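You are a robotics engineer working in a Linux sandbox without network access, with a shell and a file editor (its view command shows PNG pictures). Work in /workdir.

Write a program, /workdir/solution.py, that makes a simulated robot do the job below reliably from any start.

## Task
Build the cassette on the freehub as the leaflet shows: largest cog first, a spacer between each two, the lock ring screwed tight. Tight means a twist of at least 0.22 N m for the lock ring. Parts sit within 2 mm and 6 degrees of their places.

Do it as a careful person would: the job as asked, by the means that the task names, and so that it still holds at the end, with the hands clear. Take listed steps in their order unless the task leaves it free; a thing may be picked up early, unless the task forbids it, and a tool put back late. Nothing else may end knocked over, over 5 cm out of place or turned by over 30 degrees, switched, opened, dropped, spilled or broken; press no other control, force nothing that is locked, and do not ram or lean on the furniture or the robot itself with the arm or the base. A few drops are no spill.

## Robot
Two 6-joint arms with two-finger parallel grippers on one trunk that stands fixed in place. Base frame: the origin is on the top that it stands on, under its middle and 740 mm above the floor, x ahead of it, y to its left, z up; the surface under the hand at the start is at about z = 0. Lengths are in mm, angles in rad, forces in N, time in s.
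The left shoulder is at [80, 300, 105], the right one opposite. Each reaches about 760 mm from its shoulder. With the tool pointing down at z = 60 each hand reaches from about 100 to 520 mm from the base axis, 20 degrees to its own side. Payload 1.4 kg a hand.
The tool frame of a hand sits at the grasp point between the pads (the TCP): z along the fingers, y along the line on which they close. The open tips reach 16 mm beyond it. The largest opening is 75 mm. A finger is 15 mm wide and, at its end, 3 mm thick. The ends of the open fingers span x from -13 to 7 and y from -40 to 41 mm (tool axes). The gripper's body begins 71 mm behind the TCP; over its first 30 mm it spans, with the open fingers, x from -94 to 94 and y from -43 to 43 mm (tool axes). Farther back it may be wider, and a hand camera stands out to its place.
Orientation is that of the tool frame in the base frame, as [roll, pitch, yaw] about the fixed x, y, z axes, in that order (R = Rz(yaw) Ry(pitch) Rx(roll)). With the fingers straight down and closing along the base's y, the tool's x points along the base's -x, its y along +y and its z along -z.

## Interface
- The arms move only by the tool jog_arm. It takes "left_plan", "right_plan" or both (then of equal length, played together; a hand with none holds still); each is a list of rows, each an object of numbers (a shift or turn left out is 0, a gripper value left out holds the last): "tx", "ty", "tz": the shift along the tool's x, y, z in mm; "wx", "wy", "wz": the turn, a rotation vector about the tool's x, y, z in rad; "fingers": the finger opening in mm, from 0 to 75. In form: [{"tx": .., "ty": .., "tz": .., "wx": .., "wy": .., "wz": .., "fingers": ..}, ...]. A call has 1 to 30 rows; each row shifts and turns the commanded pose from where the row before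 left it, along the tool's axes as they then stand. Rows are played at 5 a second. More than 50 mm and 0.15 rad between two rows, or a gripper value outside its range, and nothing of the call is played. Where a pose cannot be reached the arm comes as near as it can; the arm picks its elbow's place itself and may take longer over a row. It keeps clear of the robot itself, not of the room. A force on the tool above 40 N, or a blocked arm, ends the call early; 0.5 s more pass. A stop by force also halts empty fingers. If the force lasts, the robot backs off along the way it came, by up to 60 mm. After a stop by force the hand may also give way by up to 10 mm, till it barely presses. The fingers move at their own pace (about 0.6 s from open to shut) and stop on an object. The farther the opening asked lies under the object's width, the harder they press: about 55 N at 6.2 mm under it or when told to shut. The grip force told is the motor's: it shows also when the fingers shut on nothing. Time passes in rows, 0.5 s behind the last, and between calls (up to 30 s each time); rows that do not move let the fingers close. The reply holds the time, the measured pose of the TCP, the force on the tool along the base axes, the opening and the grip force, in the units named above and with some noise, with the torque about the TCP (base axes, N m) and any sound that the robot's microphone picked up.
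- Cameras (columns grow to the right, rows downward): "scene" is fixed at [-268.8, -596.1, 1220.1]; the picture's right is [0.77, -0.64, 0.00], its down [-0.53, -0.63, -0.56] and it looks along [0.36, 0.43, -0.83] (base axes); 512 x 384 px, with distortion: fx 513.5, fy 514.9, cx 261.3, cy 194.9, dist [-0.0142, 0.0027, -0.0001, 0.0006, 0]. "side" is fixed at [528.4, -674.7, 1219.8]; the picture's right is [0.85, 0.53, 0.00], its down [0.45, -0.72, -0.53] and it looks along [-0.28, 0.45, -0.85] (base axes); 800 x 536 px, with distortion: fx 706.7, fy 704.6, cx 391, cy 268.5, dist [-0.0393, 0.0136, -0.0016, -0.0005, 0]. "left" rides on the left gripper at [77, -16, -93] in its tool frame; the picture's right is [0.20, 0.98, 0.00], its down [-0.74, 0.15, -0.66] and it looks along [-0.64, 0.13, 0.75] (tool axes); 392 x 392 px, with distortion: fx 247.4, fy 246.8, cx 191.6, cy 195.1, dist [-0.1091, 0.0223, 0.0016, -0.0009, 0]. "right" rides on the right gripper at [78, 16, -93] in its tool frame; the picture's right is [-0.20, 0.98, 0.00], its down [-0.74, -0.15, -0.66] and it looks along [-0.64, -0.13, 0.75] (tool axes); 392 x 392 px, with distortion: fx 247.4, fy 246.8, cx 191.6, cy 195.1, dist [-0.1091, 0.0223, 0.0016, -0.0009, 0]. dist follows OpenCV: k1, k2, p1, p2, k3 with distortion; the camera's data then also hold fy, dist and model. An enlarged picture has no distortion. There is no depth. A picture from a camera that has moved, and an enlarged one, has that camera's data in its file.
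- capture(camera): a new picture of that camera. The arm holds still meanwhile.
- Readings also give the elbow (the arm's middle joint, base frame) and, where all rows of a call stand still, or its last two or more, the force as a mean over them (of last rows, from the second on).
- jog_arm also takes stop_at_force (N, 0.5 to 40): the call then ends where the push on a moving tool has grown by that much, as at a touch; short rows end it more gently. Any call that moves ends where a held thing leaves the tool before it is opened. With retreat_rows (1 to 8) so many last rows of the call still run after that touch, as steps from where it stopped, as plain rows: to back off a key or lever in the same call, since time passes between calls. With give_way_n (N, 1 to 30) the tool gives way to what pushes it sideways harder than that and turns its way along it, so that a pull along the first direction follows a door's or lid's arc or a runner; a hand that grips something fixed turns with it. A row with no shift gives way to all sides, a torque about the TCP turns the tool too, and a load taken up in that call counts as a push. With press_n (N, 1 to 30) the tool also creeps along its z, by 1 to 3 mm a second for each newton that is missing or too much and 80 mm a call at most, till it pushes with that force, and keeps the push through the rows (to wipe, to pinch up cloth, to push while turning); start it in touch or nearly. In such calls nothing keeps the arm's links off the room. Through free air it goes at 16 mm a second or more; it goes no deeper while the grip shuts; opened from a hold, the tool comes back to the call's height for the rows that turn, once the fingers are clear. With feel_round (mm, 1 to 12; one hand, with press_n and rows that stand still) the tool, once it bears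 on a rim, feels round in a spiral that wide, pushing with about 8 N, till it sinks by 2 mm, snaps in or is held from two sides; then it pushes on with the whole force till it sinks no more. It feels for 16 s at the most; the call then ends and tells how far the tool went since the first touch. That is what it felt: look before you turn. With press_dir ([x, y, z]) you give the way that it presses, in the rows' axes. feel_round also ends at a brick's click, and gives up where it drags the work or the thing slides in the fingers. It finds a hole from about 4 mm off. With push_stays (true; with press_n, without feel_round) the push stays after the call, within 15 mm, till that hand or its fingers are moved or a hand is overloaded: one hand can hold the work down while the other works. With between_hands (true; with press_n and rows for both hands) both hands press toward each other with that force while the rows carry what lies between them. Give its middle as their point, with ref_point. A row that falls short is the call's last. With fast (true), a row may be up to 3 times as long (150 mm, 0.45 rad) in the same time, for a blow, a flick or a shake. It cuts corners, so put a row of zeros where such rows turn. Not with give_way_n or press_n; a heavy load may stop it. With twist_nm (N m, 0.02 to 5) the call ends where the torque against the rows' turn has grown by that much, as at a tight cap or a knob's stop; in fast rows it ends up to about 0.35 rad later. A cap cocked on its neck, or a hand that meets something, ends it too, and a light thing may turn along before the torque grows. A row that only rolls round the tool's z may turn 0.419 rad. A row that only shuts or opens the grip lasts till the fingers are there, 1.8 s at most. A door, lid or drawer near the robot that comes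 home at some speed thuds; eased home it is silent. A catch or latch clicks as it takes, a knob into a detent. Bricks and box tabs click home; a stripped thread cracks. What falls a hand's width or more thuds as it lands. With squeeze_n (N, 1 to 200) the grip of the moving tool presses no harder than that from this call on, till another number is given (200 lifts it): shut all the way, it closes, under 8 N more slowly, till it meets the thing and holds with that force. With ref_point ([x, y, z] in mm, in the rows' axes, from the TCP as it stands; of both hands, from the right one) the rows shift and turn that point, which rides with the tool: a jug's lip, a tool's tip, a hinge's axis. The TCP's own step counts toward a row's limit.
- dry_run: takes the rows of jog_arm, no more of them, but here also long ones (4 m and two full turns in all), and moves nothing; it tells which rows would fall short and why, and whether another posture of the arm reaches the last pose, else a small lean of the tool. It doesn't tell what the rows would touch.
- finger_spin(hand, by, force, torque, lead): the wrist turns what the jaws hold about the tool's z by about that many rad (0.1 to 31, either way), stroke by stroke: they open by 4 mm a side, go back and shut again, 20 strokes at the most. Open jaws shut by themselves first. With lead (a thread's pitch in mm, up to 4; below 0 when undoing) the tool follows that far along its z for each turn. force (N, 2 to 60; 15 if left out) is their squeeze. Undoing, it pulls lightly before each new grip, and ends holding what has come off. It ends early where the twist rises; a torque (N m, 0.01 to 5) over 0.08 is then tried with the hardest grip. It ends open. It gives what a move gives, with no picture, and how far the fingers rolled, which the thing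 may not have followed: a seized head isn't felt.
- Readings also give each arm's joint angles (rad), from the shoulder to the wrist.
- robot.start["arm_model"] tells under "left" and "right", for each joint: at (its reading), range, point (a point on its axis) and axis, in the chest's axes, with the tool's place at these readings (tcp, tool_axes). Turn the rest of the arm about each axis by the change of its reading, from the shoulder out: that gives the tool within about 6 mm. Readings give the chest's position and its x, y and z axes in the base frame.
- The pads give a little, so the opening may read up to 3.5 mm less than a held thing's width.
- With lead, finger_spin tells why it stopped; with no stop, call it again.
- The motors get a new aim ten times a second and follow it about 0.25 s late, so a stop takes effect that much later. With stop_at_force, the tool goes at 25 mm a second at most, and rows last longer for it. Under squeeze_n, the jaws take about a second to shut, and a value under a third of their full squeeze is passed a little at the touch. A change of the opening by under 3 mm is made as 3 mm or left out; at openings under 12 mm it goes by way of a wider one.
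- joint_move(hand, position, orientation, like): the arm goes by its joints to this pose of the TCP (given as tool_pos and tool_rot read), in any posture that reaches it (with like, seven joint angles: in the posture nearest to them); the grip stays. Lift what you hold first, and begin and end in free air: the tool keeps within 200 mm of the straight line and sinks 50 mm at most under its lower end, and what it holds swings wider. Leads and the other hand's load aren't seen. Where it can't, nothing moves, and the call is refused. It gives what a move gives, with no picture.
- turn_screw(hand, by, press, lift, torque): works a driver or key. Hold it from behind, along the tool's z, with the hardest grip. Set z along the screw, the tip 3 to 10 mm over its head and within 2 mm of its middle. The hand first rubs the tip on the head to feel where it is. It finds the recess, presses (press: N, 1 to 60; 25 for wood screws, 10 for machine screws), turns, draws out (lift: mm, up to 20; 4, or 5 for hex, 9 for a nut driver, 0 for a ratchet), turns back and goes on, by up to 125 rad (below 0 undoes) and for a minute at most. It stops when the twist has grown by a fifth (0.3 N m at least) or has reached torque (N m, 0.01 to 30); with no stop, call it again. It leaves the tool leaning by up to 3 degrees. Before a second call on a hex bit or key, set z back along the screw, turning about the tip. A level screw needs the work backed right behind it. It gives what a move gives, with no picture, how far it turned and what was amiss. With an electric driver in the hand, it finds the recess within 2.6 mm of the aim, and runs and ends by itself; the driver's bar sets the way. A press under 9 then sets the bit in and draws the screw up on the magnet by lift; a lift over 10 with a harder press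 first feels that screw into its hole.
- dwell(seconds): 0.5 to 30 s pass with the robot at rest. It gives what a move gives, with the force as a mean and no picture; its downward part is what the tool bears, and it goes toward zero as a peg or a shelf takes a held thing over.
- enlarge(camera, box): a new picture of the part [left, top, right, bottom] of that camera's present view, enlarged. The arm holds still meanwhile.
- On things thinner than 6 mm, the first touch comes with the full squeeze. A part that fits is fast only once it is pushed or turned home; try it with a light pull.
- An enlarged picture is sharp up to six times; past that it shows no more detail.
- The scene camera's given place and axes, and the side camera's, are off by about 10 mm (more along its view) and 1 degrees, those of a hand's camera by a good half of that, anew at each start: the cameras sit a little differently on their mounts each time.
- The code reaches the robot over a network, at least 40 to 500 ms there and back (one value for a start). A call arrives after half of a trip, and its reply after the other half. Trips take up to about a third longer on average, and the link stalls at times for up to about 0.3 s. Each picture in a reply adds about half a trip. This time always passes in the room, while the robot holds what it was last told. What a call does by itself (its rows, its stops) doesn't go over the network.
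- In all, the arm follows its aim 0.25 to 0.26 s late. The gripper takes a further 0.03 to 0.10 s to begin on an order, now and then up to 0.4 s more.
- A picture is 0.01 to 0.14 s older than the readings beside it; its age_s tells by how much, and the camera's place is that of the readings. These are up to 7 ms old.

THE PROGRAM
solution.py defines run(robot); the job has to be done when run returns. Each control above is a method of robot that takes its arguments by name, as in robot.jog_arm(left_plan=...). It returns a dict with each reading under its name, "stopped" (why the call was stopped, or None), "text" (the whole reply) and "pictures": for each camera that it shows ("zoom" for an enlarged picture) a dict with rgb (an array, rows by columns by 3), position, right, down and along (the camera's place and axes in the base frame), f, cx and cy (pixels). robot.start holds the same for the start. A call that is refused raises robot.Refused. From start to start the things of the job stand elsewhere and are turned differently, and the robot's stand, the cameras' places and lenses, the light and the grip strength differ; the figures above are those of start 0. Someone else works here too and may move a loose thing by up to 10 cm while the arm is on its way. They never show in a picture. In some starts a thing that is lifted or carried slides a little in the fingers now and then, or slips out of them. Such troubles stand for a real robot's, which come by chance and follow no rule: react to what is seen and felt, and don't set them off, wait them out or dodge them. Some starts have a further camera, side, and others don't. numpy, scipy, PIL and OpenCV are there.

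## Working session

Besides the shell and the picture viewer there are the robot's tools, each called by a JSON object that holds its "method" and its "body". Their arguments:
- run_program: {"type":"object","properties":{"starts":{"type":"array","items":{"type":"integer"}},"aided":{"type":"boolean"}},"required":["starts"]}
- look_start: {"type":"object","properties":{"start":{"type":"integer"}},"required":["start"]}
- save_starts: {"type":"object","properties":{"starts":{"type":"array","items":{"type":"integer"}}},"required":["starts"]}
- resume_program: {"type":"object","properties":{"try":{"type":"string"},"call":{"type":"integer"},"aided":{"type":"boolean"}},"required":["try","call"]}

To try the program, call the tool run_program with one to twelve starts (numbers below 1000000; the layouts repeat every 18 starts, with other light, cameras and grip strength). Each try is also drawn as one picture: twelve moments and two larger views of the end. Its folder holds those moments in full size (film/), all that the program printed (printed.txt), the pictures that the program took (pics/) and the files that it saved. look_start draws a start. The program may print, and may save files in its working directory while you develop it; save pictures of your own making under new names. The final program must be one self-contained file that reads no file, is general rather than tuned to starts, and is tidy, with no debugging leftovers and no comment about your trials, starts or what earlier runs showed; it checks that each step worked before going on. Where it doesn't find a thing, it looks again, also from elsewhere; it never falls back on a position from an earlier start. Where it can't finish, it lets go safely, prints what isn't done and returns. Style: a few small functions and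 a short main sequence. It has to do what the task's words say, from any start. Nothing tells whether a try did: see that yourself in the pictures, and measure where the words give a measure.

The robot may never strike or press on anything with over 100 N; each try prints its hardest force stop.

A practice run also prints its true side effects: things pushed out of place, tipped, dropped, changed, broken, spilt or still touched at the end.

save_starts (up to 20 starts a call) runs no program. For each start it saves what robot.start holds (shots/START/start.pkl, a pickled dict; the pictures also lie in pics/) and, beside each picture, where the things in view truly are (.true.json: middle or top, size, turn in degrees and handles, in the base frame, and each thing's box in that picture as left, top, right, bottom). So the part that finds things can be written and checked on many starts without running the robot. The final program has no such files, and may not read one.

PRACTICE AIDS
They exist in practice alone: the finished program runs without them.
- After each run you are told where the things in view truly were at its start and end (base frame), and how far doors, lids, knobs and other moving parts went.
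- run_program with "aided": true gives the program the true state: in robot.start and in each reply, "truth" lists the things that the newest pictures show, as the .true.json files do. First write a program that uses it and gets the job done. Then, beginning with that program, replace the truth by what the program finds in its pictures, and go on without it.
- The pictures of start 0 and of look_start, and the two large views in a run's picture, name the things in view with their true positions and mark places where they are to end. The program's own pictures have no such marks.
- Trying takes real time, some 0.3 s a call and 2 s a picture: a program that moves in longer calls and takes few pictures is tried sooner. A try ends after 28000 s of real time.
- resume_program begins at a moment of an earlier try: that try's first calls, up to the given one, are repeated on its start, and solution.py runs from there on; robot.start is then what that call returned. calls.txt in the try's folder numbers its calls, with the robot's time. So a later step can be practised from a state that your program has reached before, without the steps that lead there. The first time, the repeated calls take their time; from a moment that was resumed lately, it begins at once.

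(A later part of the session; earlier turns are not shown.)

```bash
cd /workdir; cat src/a_geom.py src/b_view.py src/c_hub.py
```

```text
"""Builds the cassette on the freehub.

All places are kept in the hub's frame: origin on the bench under its axle, z up, lengths in mm.
"""
import cv2
import numpy as np
from numpy.linalg import inv, norm
from scipy.optimize import least_squares
from scipy.spatial.transform import Rotation

X, Y, Z = np.eye(3)
DEG = np.pi / 180


class Trouble(Exception):
    """A step did not work."""


# ---------------------------------------------------------------- geometry

def vec(*parts):
    """Stacks numbers or arrays along a new last axis."""
    return np.stack(np.broadcast_arrays(*parts), -1).astype(float)


def unit(v):
    return v / (norm(v, axis=-1, keepdims=True) + 1e-12)


def grid(*axes):
    """All combinations of the given values, as one flat array for each axis."""
    return [a.ravel() for a in np.meshgrid(*axes, indexing='ij')]


def pose(place=(0, 0, 0), axes=np.eye(3)):
    T = np.zeros(np.broadcast_shapes(np.shape(place)[:-1], np.shape(axes)[:-2]) + (4, 4))
    T[..., :3, :3], T[..., :3, 3], T[..., 3, 3] = axes, place, 1
    return T


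def turn(axis, angle=1.0):
    v = np.asarray(axis, float) * np.asarray(angle)[..., None]
    return pose(axes=Rotation.from_rotvec(v.reshape(-1, 3)).as_matrix().reshape(v.shape + (3,)))


def twist(x):
    return pose(x[..., :3]) @ turn(x[..., 3:])


def untwist(T):
    w = Rotation.from_matrix(T[..., :3, :3].reshape(-1, 3, 3)).as_rotvec()
    return np.concatenate([T[..., :3, 3], w.reshape(T.shape[:-2] + (3,))], -1)


def frame(place, z, y):
    z = unit(np.asarray(z, float))
    x = unit(np.cross(y, z))
    return pose(place, np.stack(np.broadcast_arrays(x, np.cross(z, x), z), -1))


def apply(T, points):
    points = np.asarray(points, float)
    moved = np.atleast_2d(points) @ np.swapaxes(T[..., :3, :3], -1, -2) + T[..., None, :3, 3]
    return moved[..., 0, :] if points.ndim == 1 else moved


def at(T):
    return T[..., :3, 3]


def polar(radius, angle, z=0):
    return vec(radius * np.cos(angle), radius * np.sin(angle), z)


def bearing(point):
    return np.arctan2(point[..., 1], point[..., 0])


def back(distance):
    return pose([0, 0, -distance])


def around(count):
    return np.arange(count) * 2 * np.pi / count


def wrap(angle, period=2 * np.pi):
    return (angle + period / 2) % period - period / 2


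# ---------------------------------------------------------------- pictures

class View:
    """A picture with its lens and the camera's pose."""

    def __init__(self, picture):
        self.rgb = picture['rgb']
        self.f = np.array([picture['f'], picture.get('fy', picture['f'])])
        self.centre = np.array([picture['cx'], picture['cy']])
        self.dist = picture.get('dist', np.zeros(5))
        self.pose = frame(picture['position'], picture['along'], picture['down'])
        self.size = np.array(self.rgb.shape[1::-1])
        self.tones = cv2.GaussianBlur(np.sqrt(self.rgb.astype(np.float32) / 255), (0, 0), 0.8)

    def pixels(self, points):
        p = apply(inv(self.pose), points)
        x, y = (p[..., i] / np.maximum(p[..., 2], 1e-3) for i in (0, 1))
        r2 = np.minimum(x * x + y * y, 3)
        k1, k2, p1, p2, _ = self.dist
        gain = 1 + k1 * r2 + k2 * r2 * r2
        return self.centre + self.f * vec(x * gain + 2 * p1 * x * y + p2 * (r2 + 2 * x * x),
                                          y * gain + 2 * p2 * x * y + p1 * (r2 + 2 * y * y))

    def rays(self, pixels):
        flat = (np.reshape(pixels, (-1, 1, 2)) - self.centre) / self.f
        flat = cv2.undistortPoints(flat, np.eye(3), np.array(self.dist, float))[:, 0]
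        return unit(vec(*flat.T, 1)) @ self.pose[:3, :3].T

    def on_level(self, pixels, z):
        rays, eye = self.rays(pixels), at(self.pose)
        return eye + rays * (z - eye[2]) / np.minimum(rays[:, 2:], -1e-3)

    def holds(self, pixels, border=2):
        return ((pixels > border) & (pixels < self.size - 1 - border)).all(-1)


def sample(image, pixels):
    flat = pixels.reshape(-1, 2).astype(np.float32)
    padded = np.pad(flat, ((0, -len(flat) % 4096), (0, 0))).reshape(-1, 4096, 2)
    values = cv2.remap(image, padded, None, cv2.INTER_LINEAR, borderMode=cv2.BORDER_REPLICATE)
    return values.reshape((-1,) + image.shape[2:])[:len(flat)].reshape(pixels.shape[:-1] + image.shape[2:])


def step(x, width):
    return 0.5 + 0.5 * np.tanh(x / width / 2)


def circle(radius, z, count, middle=(0, 0, 0)):
    """An edge: pairs of a point on it and a point just further along it."""
    a = around(count)
    return np.stack([polar(radius, a, z), polar(radius, a + 0.01, z)], 1) + middle


def line(start, end, count):
    points = np.linspace(start, end, count)
    return np.stack([points, points + 0.2 * unit(points[1] - points[0])], 1)


def hidden(points, eye, cylinders):
    """Which points lie behind one of the cylinders (radius, foot, top) round the z axis."""
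    way = eye - points
    rise = np.where(abs(way[:, 2]) < 1e-6, 1e-6, way[:, 2])
    nearest = -(points[:, :2] * way[:, :2]).sum(1) / ((way[:, :2] ** 2).sum(1) + 1e-9)
    covered = np.zeros(len(points), bool)
    for radius, foot, top in cylinders:
        a, b = (foot + 0.03 - points[:, 2]) / rise, (top - 0.03 - points[:, 2]) / rise
        low, high = np.maximum(np.minimum(a, b), 0), np.minimum(np.maximum(a, b), 1)
        closest = points[:, :2] + np.clip(nearest, low, high)[:, None] * way[:, :2]
        covered |= (low < high) & (norm(closest, axis=1) < radius - 0.05)
    return covered


def find_edges(view, pairs, reach):
    """For each edge point, the nearest clear edge in the picture: its pixel, normal and weight."""
    here = view.pixels(pairs[:, 0])
    along = unit(view.pixels(pairs[:, 1]) - here)
    normal = vec(-along[:, 1], along[:, 0])
    offsets = np.arange(-reach - 1, reach + 1.01, 0.5)
    across = here[:, None] + offsets[:, None] * normal[:, None]
    profile = sample(view.tones, across + np.array([-1, 0, 1])[:, None, None, None] * along[:, None]).mean(0)
    slope = norm(profile[:, 2:] - profile[:, :-2], axis=2)
    before, mid, after, offsets = slope[:, :-2], slope[:, 1:-1], slope[:, 2:], offsets[2:-2]
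    score = np.minimum(mid, 0.06) * (mid >= before) * (mid >= after) * np.exp(-1.1 * (offsets / reach) ** 2)
    best = np.arange(len(here)), score.argmax(1)
    shift = 0.25 * (before - after)[best] / np.minimum((before - 2 * mid + after)[best], -1e-9)
    weight = np.clip((mid[best] - 0.008) / 0.03, 0, 1) * (score[best] > 0) * view.holds(here)
    return here + (offsets[best[1]] + np.clip(shift, -0.5, 0.5))[:, None] * normal, normal, weight


def fit(view, edges, T, slack, reaches):
    """Moves a shape until its edges lie on the picture's; gives its pose and the share that match.

    edges(pose, eye) gives the shape's visible edges in its own frame; slack is how far it is
    expected to shift along and turn about its own axes.
    """
    x, share, slack = np.zeros(6), 0, np.array(slack, float)
    nudges = np.vstack([np.zeros(6), np.diag([0.01] * 3 + [1e-4] * 3)])
    for reach in reaches:
        pairs = edges(T @ twist(x), apply(inv(T @ twist(x)), at(view.pose)))
        if len(pairs) < 10:
            return T, 0
        found, normal, weight = find_edges(view, apply(T @ twist(x), pairs), reach)
        for _ in range(5):
            miss = ((view.pixels(apply(T @ twist(x + nudges), pairs[:, 0])) - found) * normal).sum(-1)
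            slope = (miss[1:] - miss[0]) / nudges[1:].sum(1)[:, None]
            trust = weight ** 2 / (1 + (5 * miss[0] / reach) ** 2) / reach
            x = x - np.linalg.solve((slope * trust) @ slope.T + np.diag(slack ** -2),
                                    (slope * trust) @ miss[0] + x / slack ** 2)
        share = np.mean((abs(miss[0]) < 0.8) & (weight > 0.3))
    return T @ twist(x), share


def best_fit(view, edges, guesses, slack, shake, reaches, restarts=14):
    """The best fit from the guesses, and from shaken copies of the best so far."""
    best = max((fit(view, edges, T, slack, reaches) for T in guesses), key=lambda entry: entry[1])
    for nudge in np.random.default_rng(0).normal(size=(restarts, 6)) * shake:
        best = max(best, fit(view, edges, best[0] @ twist(nudge), slack, reaches), key=lambda entry: entry[1])
    return best


def match(view, pairs, poses, blur):
    """How well the picture's edges run along a shape's edges, for each of many poses."""
    dx, dy = (cv2.Sobel(view.tones, -1, *order, scale=1 / 8) for order in ((1, 0), (0, 1)))
    field = np.dstack([(dy * dy - dx * dx).sum(2), -2 * (dx * dy).sum(2)]) / ((dx * dx + dy * dy).sum(2) + 3e-4)[..., None]
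    field = cv2.GaussianBlur(field, (0, 0), blur)
    scores = []
    for some in np.array_split(poses, len(poses) * len(pairs) // 200000 + 1):
        here = view.pixels(apply(some, pairs[:, 0]))
        x, y = np.moveaxis(unit(view.pixels(apply(some, pairs[:, 1])) - here), -1, 0)
        scores.append(((sample(field, here) * vec(x * x - y * y, 2 * x * y)).sum(-1) * view.holds(here)).mean(1))
    return np.concatenate(scores)


# ---------------------------------------------------------------- the hub

HUB_MIDDLE = pose([0, 0, 70])
SEAT, TIP = 92.0, 130.8
SPLINE = 2 * np.pi / 9
HUB_BODY = [(4.65, 130, 134.6), (14.75, 120, 130.4), (15.75, 122.4, 127), (16.8, 89, 118), (21.6, 86, 89),
            (28.6, 84.6, 87), (28.55, 38.9, 41.55), (13, 38, 83), (23.5, 7, 30)]


def hub_edges(_, eye):
    eye = apply(HUB_MIDDLE, eye)
    tops = np.vstack([circle(4.65, 134.6, 24), circle(14.8, 130.4, 48), circle(28.6, 87, 60), circle(28.55, 41.55, 60)])
    parts = [tops[unit(tops[:, 0, :2]) @ unit(eye[:2]) < 0.2],
             circle(4.65, TIP, 24), circle(15.75, 122.4, 48), circle(28.6, 84.6, 60), circle(28.55, 38.9, 60)]
    for s in (1, -1):
        parts += [circle(3.7, 7.9, 12, (25.8 * s, y, 0)) for y in (44.45, -44.45)]
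        z = 0.9 + 6.15 * (s * eye[:2] < (34.05, 52.9))
        parts += [line((34.05 * s, -49, z[0]), (34.05 * s, 49, z[0]), 24),
                  line((-30, 52.9 * s, z[1]), (30, 52.9 * s, z[1]), 16)]
    pairs = np.vstack(parts)
    return pairs[~hidden(pairs[:, 0], eye, HUB_BODY)] - at(HUB_MIDDLE)


def rib_wave(view, middle):
    """The ninefold ripple of the ribs' feet on the seat, as a complex number whose angle gives their turn."""
    hub = middle @ inv(HUB_MIDDLE)
    offsets, weight = np.linspace(-65, 65, 121) * DEG, np.hanning(121)
    angle = bearing(apply(inv(hub), at(view.pose))) + offsets
    tones = sample(view.tones, view.pixels(apply(hub, polar(np.linspace(14.8, 18.8, 9), angle[:, None], SEAT)))).mean(2)
    ripple = tones.mean(1) - np.polyval(np.polyfit(offsets, tones.mean(1), 2, w=weight ** 0.5), offsets)
    return -np.average(ripple * np.exp(9j * angle), weights=weight)


def hues(view):
    """Brightness, blueness and redness of each pixel against the green bench (as logarithms)."""
    logs = np.log(cv2.GaussianBlur(view.rgb.astype(np.float32), (0, 0), 0.8) + 4)
    green = (logs[..., 1] - logs[..., 0] > 0.1) & (logs[..., 1] > logs[..., 2])
    logs -= np.median(logs[green], 0) if green.sum() > 200 else logs.mean() + np.float32([-0.2, 0.15, -0.05])
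    return logs.mean(2), logs[..., 2] - logs[..., 1], logs[..., 0] - logs[..., 1]


def spot_hub(view, places, span):
    """Searches round the places for the blue plate, bright steel and dark body; gives a score and the hub's middle."""
    bright, blue, red = hues(view)
    plate = step(blue - 0.28, 0.04) * step(0.25 - red, 0.04)
    steel = step(bright - 0.05, 0.08) * step(blue - 0.05, 0.04) * step(red - 0.1, 0.04)
    dark = step(-0.45 - bright, 0.08) * (1 - plate)
    patches = [(plate, vec(*grid(np.linspace(-30, 30, 6), np.linspace(-50, 50, 9)), 6.5)),
               (steel, polar(10, around(12), TIP)), (dark, polar(2, around(4), 136)), (steel, polar(25, around(20), 88)),
               (dark, polar(17.2, *grid(around(12), [97, 105, 113])))]
    eye, strides, best = at(view.pose), np.arange(-span, span + 1, 2), (-1, None)
    for place in np.atleast_2d(places):
        sight = place - eye
        shifts = vec(*grid(strides, strides)) * view.f / norm(sight)
        seen = [(image, points[~hidden(points, at(HUB_MIDDLE) - sight, HUB_BODY)]) for image, points in patches]
        for roll, scale in zip(*grid([-0.08, 0, 0.08], [0.93, 1, 1.07])):
            T = pose(eye + sight * scale) @ turn(unit(sight), roll) @ inv(HUB_MIDDLE)
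            score = sum(sample(image, view.pixels(apply(T, points)) + shifts[:, None]).mean(1)
                        for image, points in seen if len(points))
            if score.max() > best[0]:
                ray = view.rays(view.pixels(place) + shifts[score.argmax()])[0]
                best = score.max(), pose(eye) @ turn(np.cross(unit(sight), ray)) @ pose(-eye) @ T @ HUB_MIDDLE
    return best


def tip_edges(T, eye):
    pairs = hub_edges(T, eye)
    across = unit(np.cross(Z, eye))
    sides = [line(s * r * across + foot * Z, s * r * across + top * Z, 6) - at(HUB_MIDDLE)
             for s in (1, -1) for r, foot, top in ((15.7, 124, 128.5), (4.65, 131.5, 133.5))]
    return np.vstack([pairs[pairs[:, 0, 2] + at(HUB_MIDDLE)[2] > 122]] + sides * int(unit(eye - 60 * Z)[2] < 0.8))


def true_on_tip(arm):
    """The correction that makes the arm's camera see the hub's tip where it is."""
    view = arm.look(TIP * Z, 60)
    middle, share = best_fit(view, tip_edges, [HUB_MIDDLE], [2, 2, 1.5] + [0.001] * 3, [1, 1, 1, 0, 0, 0], (16, 10, 6, 3, 2), 10)
    note('tip', view, T=middle, share=share)
    return HUB_MIDDLE @ inv(middle) if share > 0.4 else np.eye(4)
```

```bash
cd /workdir; cat src/d_arm.py src/e_cal.py
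```

```text
# ---------------------------------------------------------------- the arms

JOINTS = [0, 1, 3, 4, 5, 6]
PARKED = np.array([0, -0.15, 1.5, 1.2, 1.57, 0])
FINGERTIP = np.array([5.5, 0, 16])
FINGER_BALLS = np.array([(-2, 3, -4, 9), (-5, 8, -28, 13), (-28, 8, -30, 13),
                         (-8, 12, -60, 16), (-45, 12, -62, 16), (-80, 12, -66, 14)], float)
HAND_BALLS = np.array([(-20, 22, -86, 22), (-20, -22, -86, 22), (-68, 22, -86, 24), (-68, -22, -86, 24),
                       (-44, 0, -125, 36), (-44, 0, -166, 42), (15, 0, -112, 16), (50, 8, -108, 14),
                       (83, 16, -101, 20)], float)
# What may be off in an arm: its foot's pose, joint zeros, joint give under gravity, the camera's mount.
ERROR_SPREAD = np.r_[40, 40, 8, [0.02] * 3, 1e-4, 0.02, 0.03, 0.07, 0.04, 0.05, 1e-4, [0.03] * 4, 1e-4,
                     [7] * 3, [0.01] * 3]


class Arm:
    """One arm: where it truly is, how it reaches a pose, and what its camera sees."""

    def __init__(self, cell, side):
        self.cell, self.side = cell, side
        start, model = cell.reading, cell.reading['arm_model'][side]
        chest = pose(start['chest position'], np.transpose(start['chest axes']))
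        self.zero, self.limits = np.array(model['at'])[JOINTS], np.array(model['range'])[JOINTS].T
        self.points = apply(chest, np.array(model['point'])[JOINTS])
        self.axes = unit(np.array(model['axis'])[JOINTS] @ chest[:3, :3].T)
        self.spins = np.zeros((6, 4, 4))
        self.spins[:, :3, :3] = np.cross(np.eye(3), self.axes[:, None])
        self.spins[:, :3, 3] = np.cross(self.points, self.axes)
        self.tool = chest @ frame(model['tcp'], model['tool_axes'][2], model['tool_axes'][1])
        self.mount = inv(self.read_pose()) @ View(start['pictures'][side]).pose
        self.sent, self.aim = self.read_pose(), self.read_joints()
        self.errors, self.guess = np.zeros(24), np.zeros(24)
        self.sightings, self.tips = [], []
        self.load = np.zeros((0, 4))

    def read(self, name):
        return self.cell.reading[f'{self.side}_{name}']

    def read_pose(self):
        return pose(self.read('tool_pos'), Rotation.from_euler('xyz', self.read('tool_rot')).as_matrix())

    def read_joints(self):
        return np.array(self.read('joint angles'))[JOINTS]

    def chain(self, q, foot=np.eye(4)):
        """The tool's pose and each joint's point and axis."""
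        angle = (q - self.zero)[..., None, None]
        moves = np.eye(4) + np.sin(angle) * self.spins + (1 - np.cos(angle)) * (self.spins @ self.spins)
        links = [foot @ moves[..., 0, :, :]]
        for i in range(1, 6):
            links.append(links[-1] @ moves[..., i, :, :])
        links = np.stack(links, -3)
        points = (links[..., :3, :3] @ self.points[..., None])[..., 0] + at(links)
        return links[..., 5, :, :] @ self.tool, points, (links[..., :3, :3] @ self.axes[..., None])[..., 0]

    def true_chain(self, q, errors=None):
        errors = self.errors if errors is None else errors
        tool, points, axes = self.chain(q)
        weight = np.cross(apply(tool, [-40, 0, -110])[..., None, :] - points, -Z / 1000)
        foot = pose(self.points[0]) @ twist(errors[..., :6]) @ pose(-self.points[0])
        return self.chain(q + errors[..., 6:12] + errors[..., 12:18] * (weight * axes).sum(-1), foot)

    def true_pose(self, q, read_pose, errors=None):
        return self.true_chain(q, errors)[0] @ inv(self.chain(q)[0]) @ read_pose

    def pose(self):
        return self.true_pose(self.read_joints(), self.read_pose())

    def camera(self, errors=None):
        """The camera's pose in the tool's frame."""
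        return twist((self.errors if errors is None else errors)[..., 18:]) @ self.mount

    def reach(self, goals, q=None, rounds=22):
        """Joint angles for true tool poses, and by how much each falls short."""
        q = np.broadcast_to(self.zero if q is None else q, goals.shape[:-2] + (6,))
        for _ in range(rounds):
            tool, points, axes = self.true_chain(q)
            miss = np.concatenate([at(goals) - at(tool), 200 * untwist(goals @ inv(tool))[..., 3:]], -1)
            slope = np.concatenate([np.cross(axes, at(tool)[..., None, :] - points), 200 * axes], -1)
            change = np.linalg.solve(slope @ np.swapaxes(slope, -1, -2) + 20 * np.eye(6), slope @ miss[..., None])
            q = np.clip(q + change[..., 0] / np.maximum(1, 2 * abs(change).max(-2)), *self.limits)
        return q, norm(miss, axis=-1)

    def leeway(self, q):
        """The angle left to the nearest joint stop, or to the wrist's straight posture."""
        return (np.minimum(q - self.limits[0], self.limits[1] - q) - [0, 0, 0, 0, 0.15, 0]).min(-1)

    def balls(self, q, opening=None):
        """Centres and radii of balls that cover the arm and its load; the first two are the fingertips."""
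        opening = self.read('gripper_width') if opening is None else opening
        fingers = (FINGER_BALLS + [0, opening / 2, 0, 0])[:, None] * [[1, 1, 1, 1], [1, -1, 1, 1]]
        hand = HAND_BALLS * [1, 1 if self.side == 'right' else -1, 1, 1]
        carried = np.vstack([fingers.reshape(-1, 4), hand, self.load])
        tool, points, _ = self.true_chain(q)
        mix = np.vstack([np.linspace(*np.eye(6)[[2, 3]], 5), np.eye(6)[4], np.eye(6)[1:3].mean(0)])
        return np.concatenate([apply(tool, carried[:, :3]), mix @ points], -2), np.r_[carried[:, 3], [38] * len(mix)]

    def clearance(self, q, opening=None, skip=0, alone=False):
        """The gap to the nearest obstacle; skip leaves out so many balls from the fingertips on."""
        centres, radii = self.balls(q, opening)
        gaps = self.cell.distance(centres)
        if not alone:
            other = self.cell.other(self)
            theirs, sizes = other.balls(other.read_joints())
            gaps = np.minimum(gaps, (norm(centres[..., None, :] - theirs, axis=-1) - sizes).min(-1))
        return (gaps - radii)[..., skip:].min(-1)

    def rate(self, goals, **how):
        """Joint angles for each pose, and a cost that grows near joint stops and obstacles."""
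        q, short = self.reach(goals)
        cost = 1e3 * (short > 1) + np.exp((0.12 - self.leeway(q)) / 0.05)
        return q, cost + np.exp(np.minimum((18 - self.clearance(q, **how)) / 6, 20))

    # -- moving

    def play(self, path, fingers=None, rest=0, **options):
        """Sends the arm through these joint aims, one row each."""
        rows = []
        for q in path:
            goal = self.chain(q)[0]
            parts = int(max(abs(untwist(inv(self.sent) @ goal)).reshape(2, 3) @ [1, 1, 1] / [48, 0.145])) + 1
            for between in np.linspace(self.aim, q, parts + 1)[1:] if parts > 1 else [q]:
                tool = self.chain(between)[0]
                rows.append(dict(zip(('tx', 'ty', 'tz', 'wx', 'wy', 'wz'), untwist(inv(self.sent) @ tool).tolist())))
                self.sent = tool
            self.aim = q
        rows += [{'tx': 0.0} for _ in range(rest)]
        if fingers is not None:
            rows[0]['fingers'] = float(fingers)
        for first in range(0, len(rows), 30):
            if self.cell.call('jog_arm', **{f'{self.side}_plan': rows[first:first + 30]}, **options)['stopped']:
                self.sent, self.aim = self.read_pose(), self.read_joints()
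                return False
        return True

    def grip(self, opening, **options):
        self.play([], opening, rest=2, **options)
        return self.read('gripper_width')

    def travel(self, q, fingers=None):
        """Goes to a posture, by way of another one where the direct way is not free."""
        here = self.read_joints()
        opening = max(self.read('gripper_width'), fingers or 0)
        spread = np.random.default_rng(0).normal(size=(150, 6)) * [0.4, 0.3, 0.4, 0.4, 0.4, 0.5]
        vias = np.vstack([(here + q) / 2 + spread * np.linspace(0, 1, 150)[:, None], PARKED + spread[:50]])
        vias = np.clip(vias, self.limits[0] + 0.05, self.limits[1] - 0.05)
        ways = np.concatenate([np.linspace(here, vias, 10, axis=1), np.linspace(vias, q, 10, axis=1)[:, 1:]], 1)
        gaps = self.clearance(ways, opening)
        wanted = np.minimum(35, np.minimum(gaps[0, 0] + 3 * np.arange(19), gaps[0, -1] + 3 * np.arange(19)[::-1]))
        lengths = norm(vias - here, axis=1) + norm(q - vias, axis=1)
        best = np.argmin(lengths + 0.1 * (wanted - gaps).max(1) + 20 * np.maximum(0.05 - self.leeway(vias), 0))
        if gaps[best].min() < min(5, gaps[0, 0] - 3, gaps[0, -1] - 3):
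            raise Trouble(f'no free way for the {self.side} arm')
        path = [np.linspace(a, b, int(abs(b - a).max() / 0.08) + 2)[1:] for a, b in ((here, vias[best]), (vias[best], q))]
        if not self.play(np.vstack(path), fingers, rest=1):
            raise Trouble(f'the {self.side} arm was stopped on its way')

    def follow(self, poses, **options):
        """Takes the tool through true poses from the first on, keeping the present lead of the aim over the joints."""
        q, _ = self.reach(poses, self.read_joints(), 14)
        return self.play(np.clip(self.aim + q[1:] - q[0], self.limits[0] + 0.01, self.limits[1] - 0.01), **options)

    def glide(self, goal, stride=10, **options):
        """Moves the tool straight to a true pose."""
        here = self.pose()
        change = untwist(inv(here) @ goal)
        count = int(max(norm(change[:3]) / stride, norm(change[3:]) / 0.06)) + 1
        return self.follow(here @ twist(np.linspace(np.zeros(6), change, count + 1)), **options)

    def settle(self, goal, within=1.0, point=(0, 0, 0), tries=8):
        """Works off sag and friction till a point of the tool is where the goal has it."""
        for _ in range(tries):
            here = self.pose()
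            miss = norm(apply(goal, point) - apply(here, point))
            if miss < within and norm(untwist(inv(here) @ goal)[3:]) < DEG * max(within, 1):
                break
            self.glide(goal)
        return miss

    # -- looking

    def look(self, target=None, width=None):
        """A picture from the hand's camera, enlarged to span that width at the target."""
        eye = self.pose() @ self.camera()
        view = self.cell.picture(self.side, eye, target, width)
        view.pose = eye @ inv(self.read_pose() @ self.mount) @ view.pose
        return view

    def viewpoints(self, target, bearings, elevations, distances, **how):
        """Postures that show the target above the fingers: joint angles, cost and the ways to the camera."""
        bearing, elevation, distance, roll, off = grid(bearings, elevations, distances, around(12), [-0.25, -0.42])
        way = polar(np.cos(elevation), bearing, np.sin(elevation))
        eyes = frame(target + way * distance[:, None], -way, polar(1, bearing + 1)) @ turn(Z, roll) @ turn(X, off)
        return *self.rate(eyes @ inv(self.camera()), **how), way

    def calibrate(self):
        """Fits the arm's errors to where it has seen the hub and its own fingertips."""
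        q, read_poses, hubs = (np.array(column) for column in zip(*self.sightings))

        def misses(scaled):
            errors = (self.guess + scaled * ERROR_SPREAD)[..., None, :]
            seen = inv(HUB_MIDDLE) @ self.true_pose(q, read_poses, errors) @ self.camera(errors) @ hubs
            parts = [(untwist(seen) / np.repeat([0.5, 0.2 * DEG], 3)).reshape(scaled.shape[:-1] + (-1,))]
            for tip, ray in self.tips:
                parts.append(np.cross(apply(inv(self.camera(errors[..., 0, :])), tip), ray) / 0.5)
            parts = np.concatenate(parts, -1)
            return np.concatenate([parts / (1 + (parts / 2) ** 2) ** 0.25, scaled], -1)

        def slopes(scaled):
            return (misses(scaled + 1e-4 * np.eye(24)) - misses(scaled)).T / 1e-4

        found = least_squares(misses, (self.errors - self.guess) / ERROR_SPREAD, slopes, max_nfev=40)
        self.errors = self.guess + found.x * ERROR_SPREAD
        return abs(found.fun[:6 * len(q)]).reshape(-1, 6).max(1)


class Cell:
    """The robot and what is known of its surroundings."""

    def __init__(self, robot):
        self.robot, self.reading = robot, robot.start
        self.lenses = {name: View(picture) for name, picture in robot.start['pictures'].items()}
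        self.left, self.right = Arm(self, 'left'), Arm(self, 'right')
        self.arms = self.left, self.right
        self.ground, self.rack, self.stack, self.ribs = 125, 125, SEAT, 0j

    def other(self, arm):
        return self.left if arm is self.right else self.right

    def call(self, control, **arguments):
        self.reading = getattr(self.robot, control)(**arguments)
        return self.reading

    def picture(self, camera, eye=None, target=None, width=None):
        if target is None:
            return View(self.robot.capture(camera=camera)['pictures'][camera])
        lens = self.lenses[camera]
        lens.pose = eye
        half = np.clip(width / 2 * lens.f[0] / norm(target - at(eye)), lens.size[0] / 12, lens.size.min() / 2 - 1)
        middle = np.clip(lens.pixels(target), half, lens.size - half)
        box = np.r_[middle - half, middle + half].round().astype(int).tolist()
        return View(self.robot.enlarge(camera=camera, box=box)['pictures']['zoom'])

    def origin(self):
        """Where the robot stands."""
        return np.mean([at(arm.true_chain(arm.zero)[0]) - at(arm.tool) for arm in self.arms], 0)

    def distance(self, points):
        """How far points are from the bench's things, the hub, the robot's mast and the leaflet behind the hub."""
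        x, y, z = np.moveaxis(points, -1, 0)
        radial = norm(points[..., :2], axis=-1)
        gaps = [z - self.ground, norm(points[..., :2] - self.origin()[:2], axis=-1) - 45,
                0.95 * (112 + 0.3 * z - x) + np.maximum(z - 265, 0),
                norm(np.maximum(vec(abs(x - 50) - self.rack / 2, abs(y - 270) - 135, z - self.rack), 0), axis=-1)]
        for radius, top in [(17, 136), (30, SEAT)] + [(59, 95), (42, self.stack)] * (self.stack > SEAT):
            gaps.append(np.hypot(np.maximum(radial - radius, 0), np.maximum(z - top, 0)))
        return np.min(gaps, 0)


# ---------------------------------------------------------------- finding the hub, learning the arms

def find_fingertips(arm):
    """Tells the fingertips from the background by moving them; keeps the camera's rays to them."""
    shots = []
    for opening in (75, 50, 25):
        width = arm.grip(opening)
        view = arm.look(apply(arm.pose(), FINGERTIP), 125)
        view.pose = inv(arm.pose()) @ view.pose
        shots.append((width, view, view.tones / np.median(view.tones[:60], (0, 1)) * 0.6))
    for width, view, tones in shots:
        moved = np.min([norm(tones - other, axis=2) for _, _, other in shots if other is not tones], 0) > 0.045
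        moved = cv2.morphologyEx(moved.astype(np.uint8), cv2.MORPH_OPEN, np.ones((3, 3), np.uint8))
        _, labels, stats, _ = cv2.connectedComponentsWithStats(moved)
        pixels = np.argwhere((moved > 0) & (stats[labels, 4] > 100))[:, ::-1]
        for side in (1, -1):
            tip = FINGERTIP + side * (width / 2 + 1) * Y
            outward = unit(view.pixels(tip + Z) - view.pixels(tip))
            near = pixels[(abs(pixels - view.pixels(tip)) < (min(70, 1.5 * width), 70)).all(1)]
            if len(near):
                end = near[near @ outward > (near @ outward).max() - 3].mean(0)
                end += outward * ((near - end) @ outward).max()
                arm.tips.append((tip, view.rays(end)[0] @ arm.camera()[:3, :3]))


def move_origin(cell, place):
    for arm in cell.arms:
        arm.errors[:2] -= place[:2]
        arm.guess[:2] -= place[:2]


def find_hub(cell):
    """Looks over the bench between the arms, and puts the frame's origin under the hub."""
    move_origin(cell, 280 * X)
    for elevation, arm in zip(np.array([50, 50, 35, 35, 65, 65]) * DEG, cell.arms * 3):
        q, cost, _ = arm.viewpoints(at(HUB_MIDDLE), around(18), [elevation], [340, 400])
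        arm.travel(q[np.argmin(cost - np.minimum(arm.clearance(q), 70) / 20)])
        view = arm.look()
        score, middle = spot_hub(view, vec(*grid([-100, 0, 100], [-200, -100, 0, 100, 200]), 70), 50)
        note('find', view, T=middle, score=score)
        arm.travel(PARKED)
        if score > 2.7:
            return move_origin(cell, view.on_level(view.pixels(at(middle)), 70)[0])
    raise Trouble('the hub is not to be seen')


def sight_hub(arm):
    """Measures the hub from where the arm stands, and learns the arm's errors from it."""
    middle = HUB_MIDDLE
    if len(arm.sightings) < 2:
        middle = spot_hub(arm.look(at(middle), 330), at(middle), 90)[1]
    view = arm.look(at(middle), 190)
    middle, share = best_fit(view, hub_edges, [middle, spot_hub(view, at(middle), 24)[1]], [30] * 3 + [0.2] * 3,
                             [2.5] * 3 + [0.03] * 3, (10, 6, 4, 2, 2))
    note('hub', view, T=middle, share=share)
    if share < 0.66:
        return False
    arm.sightings.append((arm.read_joints(), arm.read_pose(), inv(arm.pose() @ arm.camera()) @ middle))
    arm.cell.ribs += rib_wave(view, middle)
    arm.misfit = arm.calibrate()
    return True


def learn_arm(arm, count=7):
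    """Looks at the hub from postures as unlike as can be."""
    seen = []
    for _ in range(count + 6):
        q, cost, way = arm.viewpoints(at(HUB_MIDDLE), around(12), np.array([20, 40, 60, 80]) * DEG, [190, 260])
        traits = np.c_[q * [1, 1, 1, 1, 1, 0.6], way]
        novelty = norm(traits[:, None] - seen, axis=2).min(1) if seen else -abs(way[:, 2] - 0.7)
        room = np.minimum(arm.clearance(q) - (20 if len(arm.sightings) > 1 else 60), 0)
        choice = np.argmax(novelty + room / 20 - cost)
        seen.append(traits[choice])
        arm.travel(q[choice])
        if sight_hub(arm) and len(arm.sightings) >= count:
            return arm.travel(PARKED)
    raise Trouble(f'the {arm.side} camera does not make out the hub')


def get_ready(cell):
    for arm in cell.arms:
        find_fingertips(arm)
        arm.play(np.linspace(arm.aim, PARKED, 9)[1:])
    find_hub(cell)
    for arm in cell.arms:
        learn_arm(arm)
```

```bash
cd /workdir; cat src/f_cog.py src/g_cogjob.py
```

```text
# ---------------------------------------------------------------- cogs

TEETH = (28, 24, 21, 18, 16, 14)
WINDOWS = {28: (36.2, 6.2), 24: (32.3, 6.2), 21: (29.3, 4.5), 18: (26.4, 2.8)}


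def cog_radius(teeth):
    return 6.35 / np.sin(np.pi / teeth) + 1.9


def cog_outline(teeth):
    """The edges of a cog's teeth, of its splined bore and of its six windows, with the metal on their left."""
    tooth, phase = grid(np.arange(teeth), [-0.46, -0.36, -0.27, -0.19, -0.12, 0, 0.12, 0.19, 0.27, 0.36, 0.46])
    phase = phase[:, None] + [0, 0.002]
    depth = np.interp(abs(phase), [0, 0.08, 0.15, 0.22, 0.3, 0.4, 0.5], [0.1, 0.5, 1.6, 3.6, 5.4, 6.1, 6.4])
    rim = polar(cog_radius(teeth) - depth, (tooth[:, None] + phase) * 2 * np.pi / teeth)
    angle = around(72) + SPLINE / 16
    bore = polar(np.where(np.cos(9 * angle) > 0, 17.35, 16.1)[:, None], angle[:, None] - [0, 0.01])
    windows = [circle(WINDOWS[teeth][1], 0, 12, polar(WINDOWS[teeth][0], a))[:, ::-1] for a in around(6) if teeth in WINDOWS]
    return rim, np.vstack([bore] + windows)


def cog_edges(teeth):
    pairs = np.vstack(cog_outline(teeth))

    def edges(T, eye):
        wall_seen = ((eye - pairs[:, 0]) * np.cross(pairs[:, 1] - pairs[:, 0], Z)).sum(1) > 0
        near = np.sign(eye[2]) * Z
        return np.vstack([pairs + near, pairs[wall_seen] - near])
    return edges


def spot_cog(view, teeth, places, slack):
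    """Finds a cog among the given poses, whatever its turn; gives its pose and the share of edges that match."""
    rim, inner = cog_outline(teeth)
    near = np.sign(apply(inv(places[0]), at(view.pose))[2]) * Z
    plain = np.vstack([rim[np.isin(np.arange(len(rim)) % 11, (0, 3, 7))], circle(16.7, 0, 24)]) + near
    poses = (places[:, None] @ turn(Z, around(8) / teeth)).reshape(-1, 4, 4)
    scale = view.f[0] / norm(at(places).mean(0) - at(view.pose))
    scores, results = match(view, plain, poses, max(0.6 * scale, 1)), []
    for _ in range(3):
        T = poses[scores.argmax()]
        scores = np.where(norm(at(poses) - at(T), axis=1) < 4, -1, scores)
        T, _ = fit(view, lambda *_: plain, T, slack, (2 * scale + 2, scale + 2, 3))
        turned = T @ turn(Z, around(teeth))
        T = turned[match(view, inner + near, turned, 1.2).argmax()]
        results.append(fit(view, cog_edges(teeth), T, slack, (5, 3, 2, 2)))
    return max(results, key=lambda entry: entry[1])


def see_cog(arm, teeth, guess, span, enough=0.5):
    """Looks at a cog that is within span of the guess."""
    view = arm.look(at(guess), 2 * cog_radius(teeth) + 2 * span + 6)
    across = frame(at(guess), at(guess) - at(view.pose), view.pose[:3, 1])[:3, :3]
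    strides = np.arange(-span, span + 0.1, 1.5)
    places = pose(vec(*grid(strides, strides, [-3, 3])) @ across.T) @ guess
    T, share = spot_cog(view, teeth, places, [5, 5, 5, 0.05, 0.05, 0.2])
    note('cog', view, teeth=teeth, _guess=guess, _T=T, off=inv(guess) @ T, share=share)
    return T if share > enough else None


def cog_grip(arm, teeth, angle):
    """The tool's pose on a cog, in the cog's frame: fingers on both faces, clear of the bore."""
    radius = max(37.5, cog_radius(teeth) - 8)
    return frame(polar(radius, angle), -polar(1, angle), Z if arm.side == 'right' else -Z)


def cog_balls(teeth):
    return np.c_[np.vstack([polar(cog_radius(teeth) - 6, around(10)), polar(0.3 * cog_radius(teeth), around(4))]), [8] * 14]


def carry(arm, held, balls):
    arm.load = np.c_[apply(held, balls[:, :3]), balls[:, 3]]


# ---------------------------------------------------------------- putting a cog on

def find_standing_cog(cell, teeth):
    """Looks along the rack, first from one end and then from the other."""
    arm, height = cell.left, cog_radius(teeth) + 6
    for side, y in ((-1, 280), (1, 180), (-1, 380), (-1, 180), (1, 280), (1, 380)):
        target = vec(50, y, height)
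        q, cost, way = arm.viewpoints(target, side * np.arange(90, 140, 10) * DEG, np.array([35, 45, 55]) * DEG, [200, 240])
        arm.travel(q[np.argmin(cost - 2 * abs(way[:, 1]))], fingers=30)
        view = arm.look(target, 220)
        places = frame(target + vec(*grid(np.arange(-30, 31, 2), np.arange(-70, 71, 2.5)), 0), -Y, Z)
        places = places[view.holds(view.pixels(at(places)), 30) & (abs(unit(at(places) - at(view.pose))[:, 1]) > 0.35)]
        cog, share = spot_cog(view, teeth, places, [6, 6, 6, 0.05, 0.03, 0.2])
        note('cog', view, teeth=teeth, _T=cog, at=at(cog), share=share, y=y, side=side)
        cog = see_cog(arm, teeth, cog, 3, 0.42) if share > 0.3 else None
        if cog is not None:
            return cog
    return None


def pinch_cog(arm, teeth, cog, grip, lead_in):
    """Slides the open fingers over a cog's rim and shuts them; gives the cog's pose in the hand."""
    arm.settle(grip @ back(lead_in), 1.5)
    arm.glide(grip)
    arm.settle(grip, 1.2)
    held = inv(arm.pose()) @ cog
    width = arm.grip(0)
    note('pinch', arm.look(at(cog), 150), w=width, moved=inv(grip) @ arm.pose())
    if not 0.5 < width < 3.5:
        raise Trouble(f'the {arm.side} hand did not get hold of the {teeth}T cog')
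    return held


def take_from_rack(cell, teeth, cog):
    arm = cell.left
    upright = bearing(cog[2, :2])
    angles = np.arange(-30, 46, 3) * DEG
    grips = cog @ cog_grip(arm, teeth, upright + angles)
    q, cost = arm.rate(grips @ back(45), opening=30, skip=2)
    cost = cost + arm.rate(grips, opening=30, skip=6)[1] + arm.rate(pose(35 * Z) @ grips, skip=2)[1] + angles ** 2
    arm.travel(q[cost.argmin()], fingers=30)
    held = pinch_cog(arm, teeth, cog, grips[cost.argmin()], 45)
    arm.glide(pose(40 * Z) @ arm.pose())
    carry(arm, held, cog_balls(teeth))
    return held


def show_cog(cell, teeth, held):
    """The left hand holds the cog up between the arms, and the right one's camera measures it there."""
    giver, taker = cell.arms
    middle = frame(cell.origin() + [210, 0, 210], [-0.87, 0, -0.5], Y)
    goals = middle @ turn(Z, bearing(middle[2, :2]) + np.array([60, -60]) * DEG - bearing(at(inv(held)))) @ inv(held)
    giver.travel(giver.rate(goals[at(goals)[:, 1].argmax()])[0])
    guess = giver.pose() @ held
    q, cost, way = taker.viewpoints(at(guess), around(18), np.array([10, 25, 40, 55, 70]) * DEG, [150, 190], opening=24)
    cost = cost - abs(way @ guess[:3, 2])
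    for _ in range(3):
        taker.travel(q[cost.argmin()], fingers=24)
        cog = see_cog(taker, teeth, guess, 12)
        if cog is not None:
            return cog
        cost = cost + (way @ way[cost.argmin()] > 0.97)
    raise Trouble(f'the {teeth}T cog is not to be seen in the left hand')


def over_hub(way, tilt, z, beyond=0.0):
    """A part over the axle, held from that way round it, dipping and shifted away from the hand."""
    return turn(Z, way) @ pose(vec(-beyond, 0, z)) @ turn(Y, -tilt)


def way_in(cell, angle):
    """The ways round the hub, near the right arm's best, from which a cog held at this angle fits the ribs."""
    best = 265 * DEG
    return best + wrap(np.angle(cell.ribs) / 9 + angle - best, SPLINE)


def hand_over(cell, teeth, cog):
    giver, taker = cell.arms
    offsets = np.r_[105:150:2, -105:-150:-2] * DEG
    angles = bearing(apply(inv(cog), at(giver.pose()))) + offsets
    grips = cog @ cog_grip(taker, teeth, angles)
    q, cost = taker.rate(grips @ back(40), opening=24)
    cost = cost + taker.rate(grips, opening=24, skip=6)[1] + (5 * (way_in(cell, angles) - 263 * DEG)) ** 2
    note('choice', off=offsets[cost.argmin()] / DEG, cost=cost.min(), way=way_in(cell, angles)[cost.argmin()] / DEG)
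    taker.travel(q[cost.argmin()], fingers=24)
    held = pinch_cog(taker, teeth, cog, grips[cost.argmin()], 40)
    giver.grip(24)
    giver.load = giver.load[:0]
    giver.glide(giver.pose() @ back(50))
    carry(taker, held, cog_balls(teeth))
    return held


def watch_hub(cell):
    """Sets the left camera steeply over the hub, clear of the right hand's way, and trues it on the hub's tip."""
    arm = cell.left
    q, cost, way = arm.viewpoints(TIP * Z, around(12), np.array([66, 74, 82]) * DEG, [150, 180], opening=25, alone=True)
    centres, radii = arm.balls(q, 25)
    room = np.minimum(norm(centres - [0, -40, 150], axis=-1), norm(centres - [-20, -130, 160], axis=-1)) - radii
    arm.travel(q[np.argmin(cost + np.exp((85 - room.min(1)) / 8) - 4 * way[:, 2])], fingers=25)
    return true_on_tip(arm)


def thread_cog(cell, teeth, held):
    """Hooks the cog's bore over the hub's tip, far side first, and lets it slide down the ribs."""
    arm, watcher = cell.right, cell.left
    fix = watch_hub(cell)

    def tool(tilt, z, beyond=0.0):
        angle = bearing(at(inv(held)))
        return over_hub(way_in(cell, angle), tilt * DEG, z, beyond) @ turn(Z, -angle) @ inv(held)

    def measure(span):
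        cog = see_cog(watcher, teeth, inv(fix) @ arm.pose() @ held, span)
        if cog is None:
            raise Trouble(f'the {teeth}T cog is not to be seen in the right hand')
        return inv(arm.pose()) @ fix @ cog

    def report(tag):
        angle = bearing(at(inv(held)))
        note(tag, loc=turn(Z, -way_in(cell, angle)) @ arm.pose() @ held @ turn(Z, angle), way=way_in(cell, angle) / DEG)

    arm.travel(arm.rate(tool(12, 165, -10))[0])
    held = measure(10)
    arm.glide(tool(12, 150))
    arm.settle(tool(12, 144, 3), 1.5, at(held))
    held = measure(3)
    arm.settle(tool(12, 138, 3), 0.8, at(held), 12)
    report('above')
    for stage in ((12, 133, 3), (12, 133, -3), (10, 128, -1), (8, 125)):
        arm.glide(tool(*stage), 3, rest=1)
        report('stage')
    held = measure(3)
    report('seen')
    arm.grip(10)
    arm.load = arm.load[:0]
    arm.glide(arm.pose() @ back(60), 6)
    note('top', watcher.look(110 * Z, 140))
    note('side', arm.look(110 * Z, 140))


def add_cog(cell, teeth):
    cell.rack = 2 * cog_radius(teeth) + 8
    cog = find_standing_cog(cell, teeth)
    held = take_from_rack(cell, teeth, cog)
    held = hand_over(cell, teeth, show_cog(cell, teeth, held))
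    thread_cog(cell, teeth, held)
    cell.stack += 2
```

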